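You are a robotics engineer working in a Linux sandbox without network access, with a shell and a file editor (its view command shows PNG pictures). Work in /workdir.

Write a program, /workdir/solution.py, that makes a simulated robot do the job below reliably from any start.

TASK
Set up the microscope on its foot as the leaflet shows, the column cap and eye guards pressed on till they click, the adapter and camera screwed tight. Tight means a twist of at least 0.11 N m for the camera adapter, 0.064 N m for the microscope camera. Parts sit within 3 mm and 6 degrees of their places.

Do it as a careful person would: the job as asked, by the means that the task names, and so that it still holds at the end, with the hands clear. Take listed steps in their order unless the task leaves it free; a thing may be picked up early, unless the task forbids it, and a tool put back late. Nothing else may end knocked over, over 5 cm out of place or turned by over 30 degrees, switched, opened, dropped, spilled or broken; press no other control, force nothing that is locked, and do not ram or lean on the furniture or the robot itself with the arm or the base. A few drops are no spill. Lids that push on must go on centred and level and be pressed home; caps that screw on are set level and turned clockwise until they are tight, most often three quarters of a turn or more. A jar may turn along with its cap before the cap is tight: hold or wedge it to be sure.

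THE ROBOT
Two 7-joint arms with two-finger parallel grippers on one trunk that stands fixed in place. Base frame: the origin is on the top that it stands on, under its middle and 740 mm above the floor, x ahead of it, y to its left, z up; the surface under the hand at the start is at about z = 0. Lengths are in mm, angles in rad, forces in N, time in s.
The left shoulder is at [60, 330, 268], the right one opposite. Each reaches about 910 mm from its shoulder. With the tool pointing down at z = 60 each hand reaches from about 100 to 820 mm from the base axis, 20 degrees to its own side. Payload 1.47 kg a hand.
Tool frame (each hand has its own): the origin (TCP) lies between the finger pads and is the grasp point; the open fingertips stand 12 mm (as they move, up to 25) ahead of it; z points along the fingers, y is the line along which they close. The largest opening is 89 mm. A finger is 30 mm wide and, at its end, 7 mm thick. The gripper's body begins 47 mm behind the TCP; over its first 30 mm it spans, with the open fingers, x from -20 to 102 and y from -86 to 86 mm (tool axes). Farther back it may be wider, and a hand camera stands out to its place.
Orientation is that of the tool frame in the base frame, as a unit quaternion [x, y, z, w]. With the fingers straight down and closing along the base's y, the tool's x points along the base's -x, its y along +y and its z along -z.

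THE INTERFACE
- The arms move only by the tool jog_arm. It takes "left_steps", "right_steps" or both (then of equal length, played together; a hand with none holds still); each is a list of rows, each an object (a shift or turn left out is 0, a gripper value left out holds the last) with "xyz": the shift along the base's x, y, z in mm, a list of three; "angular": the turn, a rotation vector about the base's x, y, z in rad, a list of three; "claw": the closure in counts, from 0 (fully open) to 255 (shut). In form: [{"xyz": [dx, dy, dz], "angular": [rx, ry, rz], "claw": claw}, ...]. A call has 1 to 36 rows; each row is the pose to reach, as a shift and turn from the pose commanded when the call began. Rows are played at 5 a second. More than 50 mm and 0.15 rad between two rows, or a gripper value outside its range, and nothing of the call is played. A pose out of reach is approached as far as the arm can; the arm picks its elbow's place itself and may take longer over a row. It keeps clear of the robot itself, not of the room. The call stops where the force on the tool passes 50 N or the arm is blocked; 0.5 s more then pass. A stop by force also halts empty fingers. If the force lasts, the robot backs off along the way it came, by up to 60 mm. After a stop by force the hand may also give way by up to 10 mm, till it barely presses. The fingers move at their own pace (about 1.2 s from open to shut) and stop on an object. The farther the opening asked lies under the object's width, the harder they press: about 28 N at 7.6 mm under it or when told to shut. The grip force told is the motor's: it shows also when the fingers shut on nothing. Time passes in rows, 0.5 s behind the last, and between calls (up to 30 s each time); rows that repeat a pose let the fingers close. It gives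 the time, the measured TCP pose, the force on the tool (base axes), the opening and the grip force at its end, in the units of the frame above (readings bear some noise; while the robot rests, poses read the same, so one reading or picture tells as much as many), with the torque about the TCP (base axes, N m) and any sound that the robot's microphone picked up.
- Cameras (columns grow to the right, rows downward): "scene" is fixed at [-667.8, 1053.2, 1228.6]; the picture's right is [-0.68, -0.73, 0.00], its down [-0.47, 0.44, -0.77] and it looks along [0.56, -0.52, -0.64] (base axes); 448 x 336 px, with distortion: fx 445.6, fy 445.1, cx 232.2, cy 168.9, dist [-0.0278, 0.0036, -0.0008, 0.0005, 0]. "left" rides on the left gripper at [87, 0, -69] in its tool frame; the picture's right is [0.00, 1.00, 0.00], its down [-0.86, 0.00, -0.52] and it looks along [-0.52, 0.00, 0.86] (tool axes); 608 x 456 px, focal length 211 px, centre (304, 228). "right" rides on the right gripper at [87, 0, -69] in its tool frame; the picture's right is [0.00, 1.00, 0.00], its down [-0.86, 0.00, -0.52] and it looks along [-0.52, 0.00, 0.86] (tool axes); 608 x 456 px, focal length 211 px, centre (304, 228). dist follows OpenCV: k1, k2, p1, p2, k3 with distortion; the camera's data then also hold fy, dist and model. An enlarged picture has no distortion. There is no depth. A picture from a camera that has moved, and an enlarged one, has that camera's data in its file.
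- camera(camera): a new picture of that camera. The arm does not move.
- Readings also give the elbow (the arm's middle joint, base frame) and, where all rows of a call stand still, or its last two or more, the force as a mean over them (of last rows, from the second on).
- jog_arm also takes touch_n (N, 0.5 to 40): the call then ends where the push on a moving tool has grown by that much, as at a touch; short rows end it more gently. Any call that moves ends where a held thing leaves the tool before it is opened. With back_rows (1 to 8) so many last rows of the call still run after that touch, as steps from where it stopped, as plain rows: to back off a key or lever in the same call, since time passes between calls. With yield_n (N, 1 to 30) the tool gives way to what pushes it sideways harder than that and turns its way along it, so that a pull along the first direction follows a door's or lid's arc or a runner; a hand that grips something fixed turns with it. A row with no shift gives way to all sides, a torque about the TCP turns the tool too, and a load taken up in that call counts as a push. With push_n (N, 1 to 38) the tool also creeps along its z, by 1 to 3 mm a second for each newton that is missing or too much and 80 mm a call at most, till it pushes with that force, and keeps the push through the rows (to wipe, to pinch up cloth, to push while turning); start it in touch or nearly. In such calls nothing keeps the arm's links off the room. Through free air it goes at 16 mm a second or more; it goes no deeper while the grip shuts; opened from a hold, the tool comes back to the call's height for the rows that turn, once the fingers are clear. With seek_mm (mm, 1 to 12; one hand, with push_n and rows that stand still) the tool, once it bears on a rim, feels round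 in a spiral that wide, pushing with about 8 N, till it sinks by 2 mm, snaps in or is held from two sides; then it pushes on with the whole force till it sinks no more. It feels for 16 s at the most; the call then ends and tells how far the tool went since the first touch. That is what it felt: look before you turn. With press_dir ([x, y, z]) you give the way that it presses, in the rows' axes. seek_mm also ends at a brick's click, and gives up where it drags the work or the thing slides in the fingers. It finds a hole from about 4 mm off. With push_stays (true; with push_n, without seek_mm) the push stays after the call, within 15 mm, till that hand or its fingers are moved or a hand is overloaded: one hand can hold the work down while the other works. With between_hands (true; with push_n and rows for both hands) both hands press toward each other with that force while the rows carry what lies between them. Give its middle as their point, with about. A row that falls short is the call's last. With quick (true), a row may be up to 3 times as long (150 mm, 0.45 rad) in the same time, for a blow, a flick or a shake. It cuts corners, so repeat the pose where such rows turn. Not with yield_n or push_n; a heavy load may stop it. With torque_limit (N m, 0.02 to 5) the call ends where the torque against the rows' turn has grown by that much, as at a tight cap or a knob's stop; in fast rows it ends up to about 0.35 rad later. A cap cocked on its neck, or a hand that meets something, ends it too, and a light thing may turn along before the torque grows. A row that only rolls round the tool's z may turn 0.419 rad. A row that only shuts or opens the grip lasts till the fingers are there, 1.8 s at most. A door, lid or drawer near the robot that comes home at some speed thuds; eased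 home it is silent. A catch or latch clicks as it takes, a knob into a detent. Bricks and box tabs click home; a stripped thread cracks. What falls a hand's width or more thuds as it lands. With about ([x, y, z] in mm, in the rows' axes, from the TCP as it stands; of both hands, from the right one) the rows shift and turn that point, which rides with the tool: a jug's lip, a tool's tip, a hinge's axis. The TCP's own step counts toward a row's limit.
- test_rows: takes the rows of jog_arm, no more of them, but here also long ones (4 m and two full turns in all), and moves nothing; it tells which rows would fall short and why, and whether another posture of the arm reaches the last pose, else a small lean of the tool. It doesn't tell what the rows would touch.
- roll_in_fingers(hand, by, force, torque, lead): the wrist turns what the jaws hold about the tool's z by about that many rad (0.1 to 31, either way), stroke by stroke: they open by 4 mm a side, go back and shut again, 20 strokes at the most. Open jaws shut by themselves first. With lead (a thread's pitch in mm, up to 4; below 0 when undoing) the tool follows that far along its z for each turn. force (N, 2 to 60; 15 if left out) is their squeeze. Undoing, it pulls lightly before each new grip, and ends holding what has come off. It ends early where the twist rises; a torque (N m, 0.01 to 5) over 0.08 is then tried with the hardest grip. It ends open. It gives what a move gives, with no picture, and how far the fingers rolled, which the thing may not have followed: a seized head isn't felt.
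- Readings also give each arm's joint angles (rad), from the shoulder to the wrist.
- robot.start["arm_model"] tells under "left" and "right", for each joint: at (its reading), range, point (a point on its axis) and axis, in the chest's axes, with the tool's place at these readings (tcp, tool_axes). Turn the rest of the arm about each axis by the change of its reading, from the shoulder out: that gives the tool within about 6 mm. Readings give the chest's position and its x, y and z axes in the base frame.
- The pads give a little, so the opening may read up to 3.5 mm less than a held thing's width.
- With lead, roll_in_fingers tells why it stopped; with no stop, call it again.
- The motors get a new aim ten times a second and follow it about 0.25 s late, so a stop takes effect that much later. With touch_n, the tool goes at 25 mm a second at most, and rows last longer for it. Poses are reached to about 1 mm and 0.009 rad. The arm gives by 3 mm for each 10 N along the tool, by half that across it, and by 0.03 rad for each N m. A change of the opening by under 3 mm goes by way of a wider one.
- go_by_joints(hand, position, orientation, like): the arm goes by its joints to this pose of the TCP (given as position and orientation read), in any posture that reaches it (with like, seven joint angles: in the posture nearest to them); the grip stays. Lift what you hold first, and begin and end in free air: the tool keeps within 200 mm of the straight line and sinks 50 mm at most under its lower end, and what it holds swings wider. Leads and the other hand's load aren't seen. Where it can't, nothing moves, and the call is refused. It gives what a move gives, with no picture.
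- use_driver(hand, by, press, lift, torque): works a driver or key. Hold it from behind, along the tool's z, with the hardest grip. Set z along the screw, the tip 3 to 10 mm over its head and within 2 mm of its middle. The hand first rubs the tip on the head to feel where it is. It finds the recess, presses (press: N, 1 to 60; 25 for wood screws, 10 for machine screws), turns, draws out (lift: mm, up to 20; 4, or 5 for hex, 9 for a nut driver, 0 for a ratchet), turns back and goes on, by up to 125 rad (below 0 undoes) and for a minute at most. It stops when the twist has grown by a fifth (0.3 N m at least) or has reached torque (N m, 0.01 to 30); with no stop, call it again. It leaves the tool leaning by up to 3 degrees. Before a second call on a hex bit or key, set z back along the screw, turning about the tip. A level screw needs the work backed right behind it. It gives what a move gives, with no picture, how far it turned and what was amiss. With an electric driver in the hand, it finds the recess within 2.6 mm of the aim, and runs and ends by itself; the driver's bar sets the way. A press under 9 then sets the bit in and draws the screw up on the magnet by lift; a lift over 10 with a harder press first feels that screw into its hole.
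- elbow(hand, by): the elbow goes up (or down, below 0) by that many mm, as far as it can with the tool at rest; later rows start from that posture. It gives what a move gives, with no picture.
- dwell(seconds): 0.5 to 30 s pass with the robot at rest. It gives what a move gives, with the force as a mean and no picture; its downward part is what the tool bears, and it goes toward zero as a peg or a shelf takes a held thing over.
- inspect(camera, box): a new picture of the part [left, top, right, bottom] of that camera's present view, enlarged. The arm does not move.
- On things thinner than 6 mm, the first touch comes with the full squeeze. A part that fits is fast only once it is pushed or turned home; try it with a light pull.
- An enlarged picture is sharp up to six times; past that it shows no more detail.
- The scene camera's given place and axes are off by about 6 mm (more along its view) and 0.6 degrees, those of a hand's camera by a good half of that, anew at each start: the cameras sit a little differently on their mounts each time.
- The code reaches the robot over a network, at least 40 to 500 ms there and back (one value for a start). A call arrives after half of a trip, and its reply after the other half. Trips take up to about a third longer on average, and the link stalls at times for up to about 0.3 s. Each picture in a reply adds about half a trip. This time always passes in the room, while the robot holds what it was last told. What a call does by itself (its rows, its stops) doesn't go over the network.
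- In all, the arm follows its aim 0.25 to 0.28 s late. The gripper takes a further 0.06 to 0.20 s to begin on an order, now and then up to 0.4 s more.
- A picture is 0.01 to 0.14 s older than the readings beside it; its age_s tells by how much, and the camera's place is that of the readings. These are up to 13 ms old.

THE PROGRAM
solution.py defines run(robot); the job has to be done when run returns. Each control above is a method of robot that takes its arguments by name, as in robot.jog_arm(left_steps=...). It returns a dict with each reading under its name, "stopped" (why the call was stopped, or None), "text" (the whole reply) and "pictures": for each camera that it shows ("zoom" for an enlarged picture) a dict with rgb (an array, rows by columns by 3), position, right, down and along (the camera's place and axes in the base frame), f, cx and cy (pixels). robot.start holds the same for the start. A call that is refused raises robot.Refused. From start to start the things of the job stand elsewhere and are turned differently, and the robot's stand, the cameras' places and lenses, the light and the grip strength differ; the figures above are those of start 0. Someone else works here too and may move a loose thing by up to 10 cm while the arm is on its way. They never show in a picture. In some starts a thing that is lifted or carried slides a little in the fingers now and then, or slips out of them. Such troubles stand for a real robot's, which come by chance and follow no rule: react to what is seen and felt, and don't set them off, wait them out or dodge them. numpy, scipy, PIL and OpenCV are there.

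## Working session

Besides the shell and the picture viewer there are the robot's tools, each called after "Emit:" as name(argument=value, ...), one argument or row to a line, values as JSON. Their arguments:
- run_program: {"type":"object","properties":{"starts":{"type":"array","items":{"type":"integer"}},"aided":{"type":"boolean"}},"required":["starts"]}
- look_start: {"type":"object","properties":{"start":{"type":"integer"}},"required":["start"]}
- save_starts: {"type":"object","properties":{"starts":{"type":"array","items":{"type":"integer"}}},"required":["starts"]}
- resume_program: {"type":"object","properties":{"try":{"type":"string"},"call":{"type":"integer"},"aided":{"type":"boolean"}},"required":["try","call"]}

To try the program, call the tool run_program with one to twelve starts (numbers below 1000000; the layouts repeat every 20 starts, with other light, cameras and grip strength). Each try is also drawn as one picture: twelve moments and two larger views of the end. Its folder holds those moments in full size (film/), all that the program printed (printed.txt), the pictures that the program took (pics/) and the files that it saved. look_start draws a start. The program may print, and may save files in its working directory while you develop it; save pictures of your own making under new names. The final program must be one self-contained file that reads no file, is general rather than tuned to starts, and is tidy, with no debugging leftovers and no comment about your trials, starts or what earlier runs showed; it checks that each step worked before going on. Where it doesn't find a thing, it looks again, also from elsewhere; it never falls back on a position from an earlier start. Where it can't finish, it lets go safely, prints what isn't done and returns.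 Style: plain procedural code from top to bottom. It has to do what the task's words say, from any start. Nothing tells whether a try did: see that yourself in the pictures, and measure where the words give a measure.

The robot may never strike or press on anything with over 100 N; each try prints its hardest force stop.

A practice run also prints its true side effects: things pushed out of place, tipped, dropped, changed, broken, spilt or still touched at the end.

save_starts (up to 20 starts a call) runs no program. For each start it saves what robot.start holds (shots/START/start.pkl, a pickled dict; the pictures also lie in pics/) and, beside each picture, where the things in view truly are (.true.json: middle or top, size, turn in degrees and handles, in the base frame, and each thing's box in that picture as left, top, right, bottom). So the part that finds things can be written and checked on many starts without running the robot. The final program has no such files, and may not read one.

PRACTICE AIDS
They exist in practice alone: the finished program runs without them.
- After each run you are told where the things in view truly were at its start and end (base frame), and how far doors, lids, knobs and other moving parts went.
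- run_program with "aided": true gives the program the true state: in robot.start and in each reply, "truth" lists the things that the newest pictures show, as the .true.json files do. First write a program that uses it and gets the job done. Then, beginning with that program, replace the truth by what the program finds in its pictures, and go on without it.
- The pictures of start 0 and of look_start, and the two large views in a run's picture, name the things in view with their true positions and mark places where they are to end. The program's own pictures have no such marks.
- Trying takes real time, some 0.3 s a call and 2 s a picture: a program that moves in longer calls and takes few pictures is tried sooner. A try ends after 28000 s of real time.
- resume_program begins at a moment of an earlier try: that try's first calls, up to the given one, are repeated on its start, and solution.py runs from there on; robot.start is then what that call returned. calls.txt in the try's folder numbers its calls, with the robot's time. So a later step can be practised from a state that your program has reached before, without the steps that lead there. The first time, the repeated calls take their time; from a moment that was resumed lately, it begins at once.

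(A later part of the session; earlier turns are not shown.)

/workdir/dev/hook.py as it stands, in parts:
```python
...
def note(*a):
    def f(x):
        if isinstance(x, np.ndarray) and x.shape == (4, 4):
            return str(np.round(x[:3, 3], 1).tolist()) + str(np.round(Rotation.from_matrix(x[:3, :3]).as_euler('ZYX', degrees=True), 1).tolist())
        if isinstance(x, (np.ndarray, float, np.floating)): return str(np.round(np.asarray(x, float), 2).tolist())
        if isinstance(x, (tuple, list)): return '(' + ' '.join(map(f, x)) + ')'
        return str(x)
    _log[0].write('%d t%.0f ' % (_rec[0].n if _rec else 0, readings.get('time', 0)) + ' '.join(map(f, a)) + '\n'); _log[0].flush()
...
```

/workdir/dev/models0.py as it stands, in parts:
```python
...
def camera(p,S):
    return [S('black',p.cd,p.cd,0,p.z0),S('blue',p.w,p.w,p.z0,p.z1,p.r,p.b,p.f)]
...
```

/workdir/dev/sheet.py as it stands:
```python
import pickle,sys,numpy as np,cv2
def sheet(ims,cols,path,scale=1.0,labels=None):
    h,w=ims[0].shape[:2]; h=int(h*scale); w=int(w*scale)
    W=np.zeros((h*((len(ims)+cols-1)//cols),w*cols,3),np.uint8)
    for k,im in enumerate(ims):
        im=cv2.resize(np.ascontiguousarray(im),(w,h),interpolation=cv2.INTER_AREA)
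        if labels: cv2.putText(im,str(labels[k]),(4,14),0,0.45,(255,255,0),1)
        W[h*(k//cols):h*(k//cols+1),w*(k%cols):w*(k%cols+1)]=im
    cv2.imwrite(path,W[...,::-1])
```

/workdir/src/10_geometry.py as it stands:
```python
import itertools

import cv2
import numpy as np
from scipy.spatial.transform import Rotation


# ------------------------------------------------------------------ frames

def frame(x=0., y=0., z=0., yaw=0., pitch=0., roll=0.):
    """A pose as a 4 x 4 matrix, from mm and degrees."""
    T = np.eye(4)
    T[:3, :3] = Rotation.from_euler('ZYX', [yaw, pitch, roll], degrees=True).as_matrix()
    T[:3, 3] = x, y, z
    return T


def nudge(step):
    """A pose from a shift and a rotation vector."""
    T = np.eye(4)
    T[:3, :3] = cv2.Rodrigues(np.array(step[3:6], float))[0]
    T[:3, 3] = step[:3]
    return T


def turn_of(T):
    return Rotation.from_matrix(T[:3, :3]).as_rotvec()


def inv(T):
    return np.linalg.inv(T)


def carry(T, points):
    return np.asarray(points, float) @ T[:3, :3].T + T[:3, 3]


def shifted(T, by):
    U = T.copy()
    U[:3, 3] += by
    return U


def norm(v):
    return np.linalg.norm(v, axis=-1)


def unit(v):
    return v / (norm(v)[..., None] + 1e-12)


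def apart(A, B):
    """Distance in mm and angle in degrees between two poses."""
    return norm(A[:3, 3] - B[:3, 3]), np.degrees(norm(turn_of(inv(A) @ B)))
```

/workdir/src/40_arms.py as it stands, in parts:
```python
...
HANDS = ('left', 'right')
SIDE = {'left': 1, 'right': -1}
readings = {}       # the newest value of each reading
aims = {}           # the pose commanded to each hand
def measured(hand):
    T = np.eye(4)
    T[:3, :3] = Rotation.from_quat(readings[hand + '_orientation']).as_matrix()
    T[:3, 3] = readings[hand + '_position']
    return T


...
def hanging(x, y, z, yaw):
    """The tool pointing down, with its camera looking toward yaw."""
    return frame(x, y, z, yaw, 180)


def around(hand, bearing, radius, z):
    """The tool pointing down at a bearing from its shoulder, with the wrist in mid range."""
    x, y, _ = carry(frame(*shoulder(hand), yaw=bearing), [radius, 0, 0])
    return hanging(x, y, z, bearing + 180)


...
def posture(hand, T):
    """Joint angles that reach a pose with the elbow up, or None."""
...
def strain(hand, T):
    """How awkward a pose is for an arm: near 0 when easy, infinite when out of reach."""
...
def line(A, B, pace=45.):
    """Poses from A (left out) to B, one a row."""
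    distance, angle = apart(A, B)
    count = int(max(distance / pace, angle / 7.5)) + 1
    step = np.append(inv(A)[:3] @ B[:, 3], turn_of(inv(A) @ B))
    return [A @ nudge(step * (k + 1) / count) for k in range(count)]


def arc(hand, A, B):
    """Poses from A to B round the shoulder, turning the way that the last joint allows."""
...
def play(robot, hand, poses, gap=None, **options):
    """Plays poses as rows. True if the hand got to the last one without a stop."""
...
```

```bash
cd /workdir; ls runs; cat runs/*_start5/log.txt | cut -c1-330; tail -qn1 runs/01*/log.txt
```

```text
002_start0
003_start0
004_start0
005_start0
006_start0
007_start0
008_start0
009_start0
010_start1
010_start2
010_start5
2 t8 left True [203.8, 638.1, 340.0][65.0, 0.0, 180.0] None [201.2, 636.2, 339.9][65.1, -0.3, -179.8] [-0.55, -0.55, -0.43, 2.17, -0.22, 1.47, 0.23] [-1.13, -0.47, 0.0, 2.17, -0.0, 1.44, -0.0] 0.0
3 t13 right True [203.8, -638.1, 340.0][-65.0, 0.0, 180.0] None [204.2, -637.4, 340.6][-65.0, 0.3, 180.0] [-1.04, -0.47, -0.07, 2.16, -0.03, 1.45, 0.04] [-1.13, -0.47, 0.0, 2.17, -0.0, 1.44, 0.0] 0.0
4 t15 left True [260.1, 676.4, 320.0][60.0, 0.0, 180.0] None [259.7, 676.2, 319.3][60.2, -0.1, -179.9] [-0.48, -0.31, -0.49, 2.05, -0.15, 1.36, 0.14] [-1.05, -0.27, 0.0, 2.06, 0.0, 1.35, -0.0] 0.0
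6 t19 left True [591.9, 423.8, 320.0][10.0, 0.0, 180.0] None [592.3, 424.8, 319.7][10.2, -0.1, 179.9] [-0.07, 0.22, -0.13, 1.51, 0.03, 1.41, -0.02] [-0.17, 0.21, 0.0, 1.51, 0.0, 1.42, -0.0] 0.0
8 t22 left True [549.5, 101.8, 320.0][-25.0, 0.0, 180.0] None [550.8, 101.5, 319.6][-25.1, 0.2, -179.9] [0.29, 0.22, 0.17, 1.5, -0.04, 1.42, 0.02] [0.44, 0.21, 0.0, 1.51, 0.0, 1.42, -0.0] 0.0
10 t25 left True [317.2, 23.6, 320.0][-50.0, 0.0, 180.0] None [317.3, 23.5, 320.1][-49.9, 0.1, 180.0] [0.48, -0.28, 0.34, 2.05, 0.1, 1.36, -0.09] [0.87, -0.27, 0.0, 2.06, 0.0, 1.35, -0.0] 0.0
12 t28 left True [398.8, 300.4, 320.0][-5.0, 0.0, 180.0] None [398.1, 301.4, 319.3][-4.9, -0.2, 179.9] [0.12, -0.48, -0.03, 2.23, -0.01, 1.38, 0.01] [0.09, -0.47, 0.0, 2.23, -0.0, 1.39, -0.0] 0.0
14 t32 left True [203.8, 638.1, 340.0][65.0, 0.0, 180.0] None [203.9, 638.4, 341.8][64.8, 0.2, 180.0] [-0.44, -0.56, -0.51, 2.15, -0.26, 1.49, 0.26] [-1.13, -0.47, 0.0, 2.17, -0.0, 1.44, -0.0] 0.0
15 t34 right True [260.1, -676.4, 320.0][-60.0, 0.0, 180.0] None [260.7, -675.8, 321.1][-60.3, 0.3, 180.0] [-0.99, -0.26, -0.05, 2.05, -0.01, 1.36, 0.02] [-1.05, -0.27, 0.0, 2.06, -0.0, 1.35, 0.0] 0.0
17 t37 right True [591.9, -423.8, 320.0][-10.0, 0.0, 180.0] None [591.2, -424.4, 319.9][-10.1, 0.2, 179.8] [-0.47, 0.23, 0.34, 1.51, -0.08, 1.42, 0.05] [-0.17, 0.21, 0.0, 1.51, -0.0, 1.42, 0.0] 0.0
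19 t40 right True [549.5, -101.8, 320.0][25.0, 0.0, 180.0] None [547.8, -99.4, 321.0][24.8, 0.1, 179.9] [-0.11, 0.26, 0.65, 1.5, -0.16, 1.43, 0.12] [0.44, 0.21, 0.0, 1.51, -0.0, 1.42, 0.0] 0.0
21 t43 right True [317.2, -23.6, 320.0][50.0, 0.0, 180.0] None [316.5, -23.0, 321.2][50.1, -0.3, 179.9] [-0.0, -0.39, 0.73, 2.05, 0.26, 1.39, -0.23] [0.87, -0.27, 0.0, 2.06, -0.0, 1.35, 0.0] 0.0
23 t46 right True [398.8, -300.4, 320.0][5.0, 0.0, 180.0] None [399.2, -301.5, 319.7][5.0, -0.1, -179.7] [-0.34, -0.51, 0.32, 2.22, 0.16, 1.4, -0.17] [0.09, -0.47, 0.0, 2.23, -0.0, 1.39, 0.0] 0.0
25 t50 right True [203.8, -638.1, 340.0][-65.0, 0.0, 180.0] None [202.5, -639.7, 341.9][-64.9, 0.0, 180.0] [-0.89, -0.48, -0.19, 2.16, -0.09, 1.45, 0.08] [-1.13, -0.47, 0.0, 2.17, -0.0, 1.44, 0.0] 0.0
25 t50 END real 63 cpu 1
26 t51 END real 68 cpu 1
25 t47 END real 62 cpu 1
25 t50 END real 63 cpu 1
```

```bash
cd /workdir && cat runs/010_start2/log.txt | cut -c1-420; cat > dev/rec.py <<'E'
import pickle,cv2,numpy as np
def load(path):
    out=[]; f=open(path+'/calls.pkl','rb')
    while True:
        try: n,k,r=pickle.load(f)
        except EOFError: break
        if isinstance(r,dict) and r.get('pictures'):
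            for p in r['pictures'].values(): p['rgb']=cv2.imdecode(p['rgb'],1)
        out.append((n,k,r))
    return out
E
python - <<'E'
import sys; sys.path.insert(0,'dev')
from rec import load
for i,(n,k,r) in enumerate(load('runs/010_start2')):
    if r.get('stopped'): print(i,r['text'])
E
```

```text
2 t8 left True [203.7, 638.2, 340.0][65.0, 0.0, 180.0] None [203.6, 637.5, 340.6][65.0, 0.1, 179.8] [-0.68, -0.51, -0.35, 2.16, -0.16, 1.47, 0.17] [-1.13, -0.47, 0.0, 2.17, 0.0, 1.44, 0.0] 0.0
3 t13 right True [203.7, -638.0, 340.0][-65.0, 0.0, 180.0] None [203.1, -638.7, 340.1][-65.1, -0.1, -179.9] [-1.06, -0.47, -0.06, 2.17, -0.03, 1.44, 0.03] [-1.13, -0.47, 0.0, 2.17, -0.0, 1.44, 0.0] 0.0
4 t15 left True [260.0, 676.5, 320.0][60.0, 0.0, 180.0] None [260.6, 676.3, 319.0][60.0, 0.0, 180.0] [-0.61, -0.29, -0.37, 2.06, -0.11, 1.36, 0.1] [-1.05, -0.27, 0.0, 2.06, 0.0, 1.35, 0.0] 0.0
6 t18 left True [591.8, 423.9, 320.0][10.0, 0.0, 180.0] None [591.7, 421.2, 320.3][10.3, -0.2, 179.9] [-0.18, 0.21, 0.0, 1.52, 0.0, 1.41, 0.01] [-0.17, 0.21, 0.0, 1.51, 0.0, 1.42, 0.0] 0.0
8 t20 left False [549.4, 101.9, 320.0][-25.0, 0.0, 180.0] stopped in row 5 (left hand): the force on the tool passed its limit at 50 N (the readings are from after the stop); the commanded pose is now the measured one [595.5, 365.5, 322.3][5.8, -2.8, 178.4] [-0.12, 0.16, 0.05, 1.59, 0.02, 1.34, 0.02] [0.44, 0.21, 0.0, 1.51, 0.0, 1.42, 0.0] 0.0
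10 t23 left True [317.1, 23.7, 320.0][-50.0, 0.0, 180.0] None [316.6, 23.6, 321.3][-49.9, 0.4, -179.8] [0.35, -0.3, 0.45, 2.04, 0.13, 1.38, -0.11] [0.87, -0.27, 0.0, 2.06, 0.0, 1.35, 0.0] 0.0
12 t26 left True [398.7, 300.5, 320.0][-5.0, 0.0, 180.0] None [397.0, 300.6, 320.5][-5.3, 0.5, 180.0] [0.0, -0.47, 0.07, 2.22, 0.03, 1.4, -0.04] [0.09, -0.47, 0.0, 2.23, 0.0, 1.39, 0.0] 0.0
14 t30 left True [203.7, 638.2, 340.0][65.0, 0.0, 180.0] None [203.7, 637.3, 340.1][64.7, 0.4, -179.8] [-0.56, -0.52, -0.42, 2.16, -0.21, 1.48, 0.21] [-1.13, -0.47, 0.0, 2.17, 0.0, 1.44, 0.0] 0.0
15 t31 right True [260.0, -676.3, 320.0][-60.0, 0.0, 180.0] None [260.1, -676.4, 316.5][-60.3, 0.1, -179.9] [-1.0, -0.27, -0.04, 2.06, -0.01, 1.35, 0.01] [-1.05, -0.27, 0.0, 2.06, 0.0, 1.35, 0.0] 0.0
17 t35 right True [591.8, -423.7, 320.0][-10.0, 0.0, 180.0] None [592.1, -424.0, 318.9][-10.4, -0.2, -179.6] [-0.48, 0.22, 0.36, 1.52, -0.07, 1.41, 0.06] [-0.17, 0.21, 0.0, 1.51, 0.0, 1.42, 0.0] 0.0
19 t36 right False [549.4, -101.7, 320.0][25.0, 0.0, 180.0] stopped in row 5 (right hand): the force on the tool passed its limit at 50 N (the readings are from after the stop); the commanded pose is now the measured one [594.3, -367.7, 319.0][-5.4, -2.0, -179.0] [-0.43, 0.18, 0.39, 1.58, -0.05, 1.36, 0.06] [0.44, 0.21, 0.0, 1.51, 0.0, 1.42, 0.0] 0.0
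21 t40 right True [317.1, -23.5, 320.0][50.0, 0.0, 180.0] None [316.7, -22.4, 322.1][50.3, 0.2, 179.6] [0.02, -0.37, 0.72, 2.04, 0.24, 1.4, -0.22] [0.87, -0.27, 0.0, 2.06, 0.0, 1.35, 0.0] 0.0
23 t43 right True [398.7, -300.3, 320.0][5.0, 0.0, 180.0] None [398.9, -299.8, 320.3][5.3, 0.2, 179.9] [-0.31, -0.5, 0.31, 2.22, 0.15, 1.4, -0.15] [0.09, -0.47, 0.0, 2.23, -0.0, 1.39, 0.0] 0.0
25 t47 right True [203.7, -638.0, 340.0][-65.0, 0.0, 180.0] None [205.9, -640.1, 341.5][-64.8, 0.4, 179.8] [-0.87, -0.46, -0.2, 2.15, -0.09, 1.46, 0.09] [-1.13, -0.47, 0.0, 2.17, -0.0, 1.44, 0.0] 0.0
25 t47 END real 62 cpu 1
8 time: 19.6
left_position: [595.5, 365.5, 322.3]
left_orientation: [0.998, 0.05, 0.025, 0.013]
left_ft_force: [-0.4, 0.1, 0.0]
left_wrist_torque: [0.04, 0.01, -0.01]
left_finger_gap: 88.6
left_grasp_force: 0.1
left_joint angles: [-0.12, 0.157, 0.047, 1.592, 0.021, 1.342, 0.023]
left_elbow: [156.9, 337.4, 549.4]
right_position: [203.2, -638.7, 340.1]
right_orientation: [0.842, -0.539, 0.001, 0.0]
right_ft_force: [0.6, 0.2, -0.4]
right_wrist_torque: [0.01, -0.03, -0.01]
right_finger_gap: 88.6
right_grasp_force: 0.1
right_joint angles: [-1.058, -0.469, -0.061, 2.166, -0.026, 1.443, 0.03]
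right_elbow: [11.7, -257.2, 554.2]
left joints allow a turn about the tool's z of: [3.142, -2.967]
chest position: [-0.0, 0.1, 268.0]
chest axes: [[1.0, -0.0001, 0.0], [0.0001, 1.0, 0.0], [0.0, 0.0, 1.0]]
stops so far: 1, the hardest at 50 N
stopped in row 5 (left hand): the force on the tool passed its limit at 50 N (the readings are from after the stop); the commanded pose is now the measured one
19 time: 36.5
left_position: [203.5, 637.4, 340.1]
left_orientation: [0.844, 0.536, -0.004, 0.0]
left_ft_force: [0.2, -0.4, -0.2]
left_wrist_torque: [-0.02, 0.01, -0.02]
left_finger_gap: 88.6
left_grasp_force: 0.0
left_joint angles: [-0.565, -0.524, -0.424, 2.157, -0.209, 1.478, 0.213]
left_elbow: [-36.8, 293.3, 547.4]
right_position: [594.3, -367.7, 319.0]
right_orientation: [0.999, -0.047, 0.018, -0.008]
right_ft_force: [-0.2, -1.0, -1.2]
right_wrist_torque: [0.02, -0.06, -0.02]
right_finger_gap: 88.6
right_grasp_force: 0.2
right_joint angles: [-0.428, 0.178, 0.393, 1.585, -0.054, 1.356, 0.063]
right_elbow: [159.5, -354.2, 550.7]
right joints allow a turn about the tool's z of: [2.967, -3.142]
chest position: [-0.0, 0.1, 268.0]
chest axes: [[1.0, 0.0001, 0.0], [-0.0001, 1.0, 0.0], [0.0, 0.0, 1.0]]
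stops so far: 2, the hardest at 50 N
stopped in row 5 (right hand): the force on the tool passed its limit at 50 N (the readings are from after the stop); the commanded pose is now the measured one
```

View /workdir/runs/010_start2/film.png

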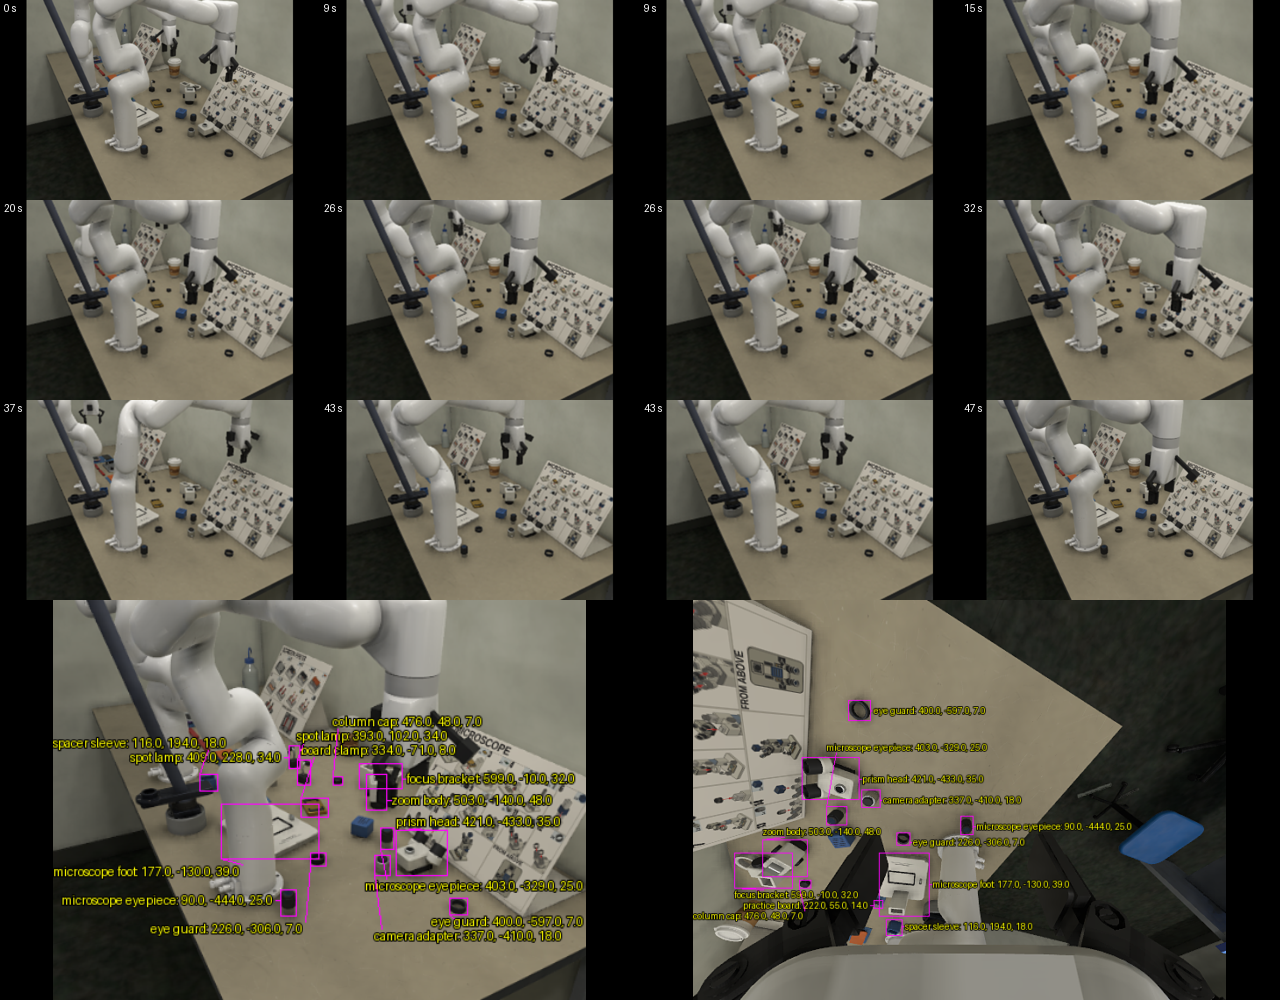

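```bash
cd /workdir && python - <<'E'
import sys; sys.path.insert(0,'dev')
from rec import load
from sheet import sheet
L=[]
for d in ('010_start1','010_start2','010_start5'):
    P=[list(r['pictures'].values())[0]['rgb'] for n,k,r in load('runs/'+d) if n=='camera']
    L+=[P[1],P[3],P[6]]
sheet(L,3,'v/o.png',1)
E
```

```text
(no output)
```

View /workdir/v/o.png

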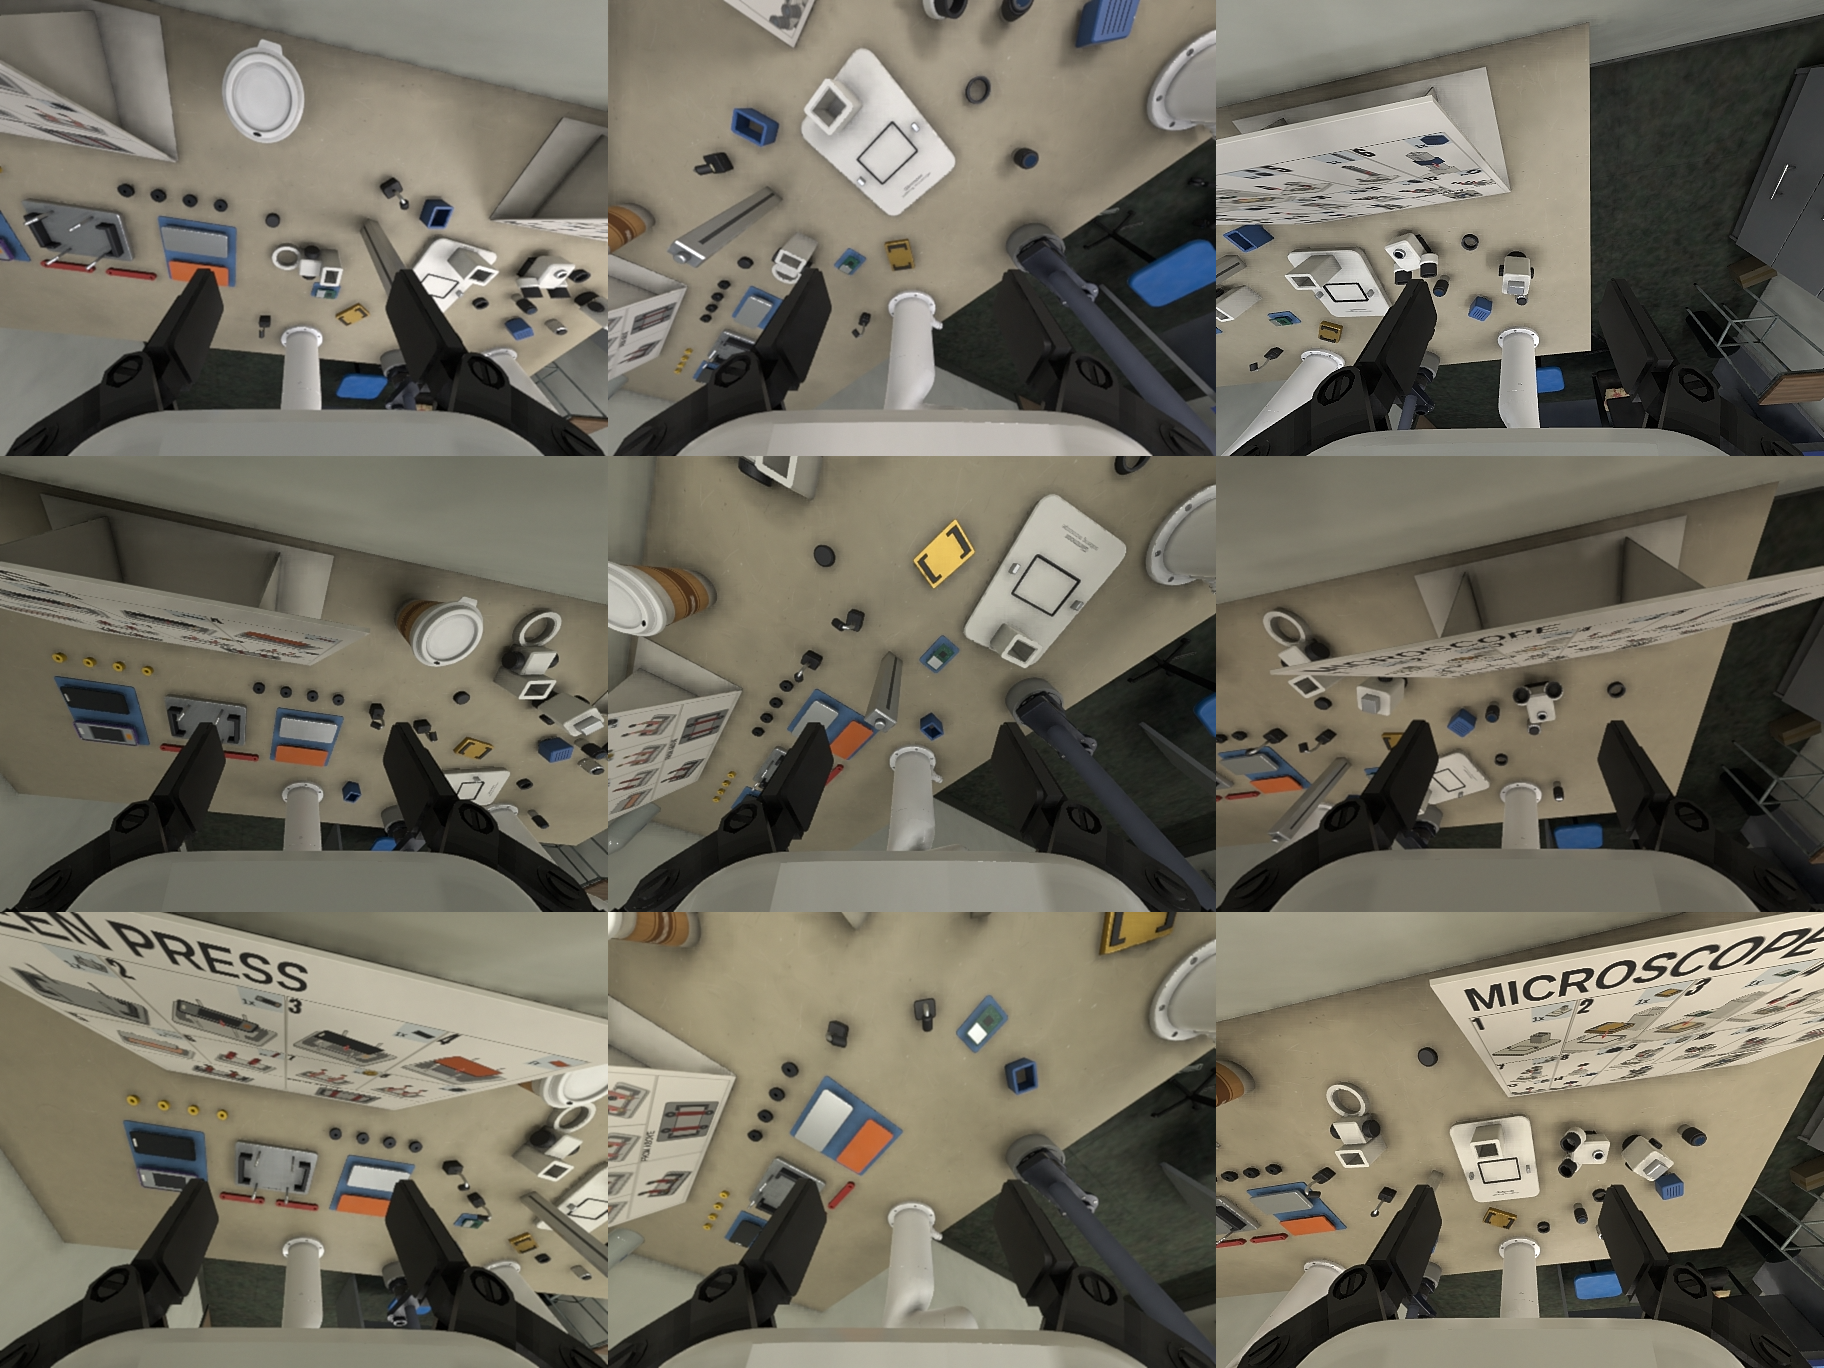

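```bash
cd /workdir
cat > dev/t_survey.py <<'E'

def run(robot):
    readings.update(robot.start)
    for h in HANDS: aims[h] = measured(h)
    def go(h, T):
        up = aims[h].copy(); up[2, 3] = max(up[2, 3], 320)
        ok = play(robot, h, line(aims[h], up) + arc(h, up, T) + [T])
        note(h, ok, T, readings['stopped'], measured(h), np.array(readings[h + '_joint angles']), posture(h, T), strain(h, T))
    for h in HANDS:
        s = SIDE[h]; go(h, hanging(300, s * 593, 320, -s * 90))
    for h in HANDS:
        s = SIDE[h]
        robot.camera(camera=h)
        for x, y, yaw in ((300, 243, -90), (500, 137, 90), (500, 487, 90)):
            go(h, hanging(x, s * y, 320, s * yaw))
            robot.camera(camera=h)
        if h == 'left': go(h, around(h, SIDE[h] * 65, 340, 340))
E
cat src/10_geometry.py src/40_arms.py dev/t_survey.py dev/hook.py > solution.py
```

```text
(no output)
```

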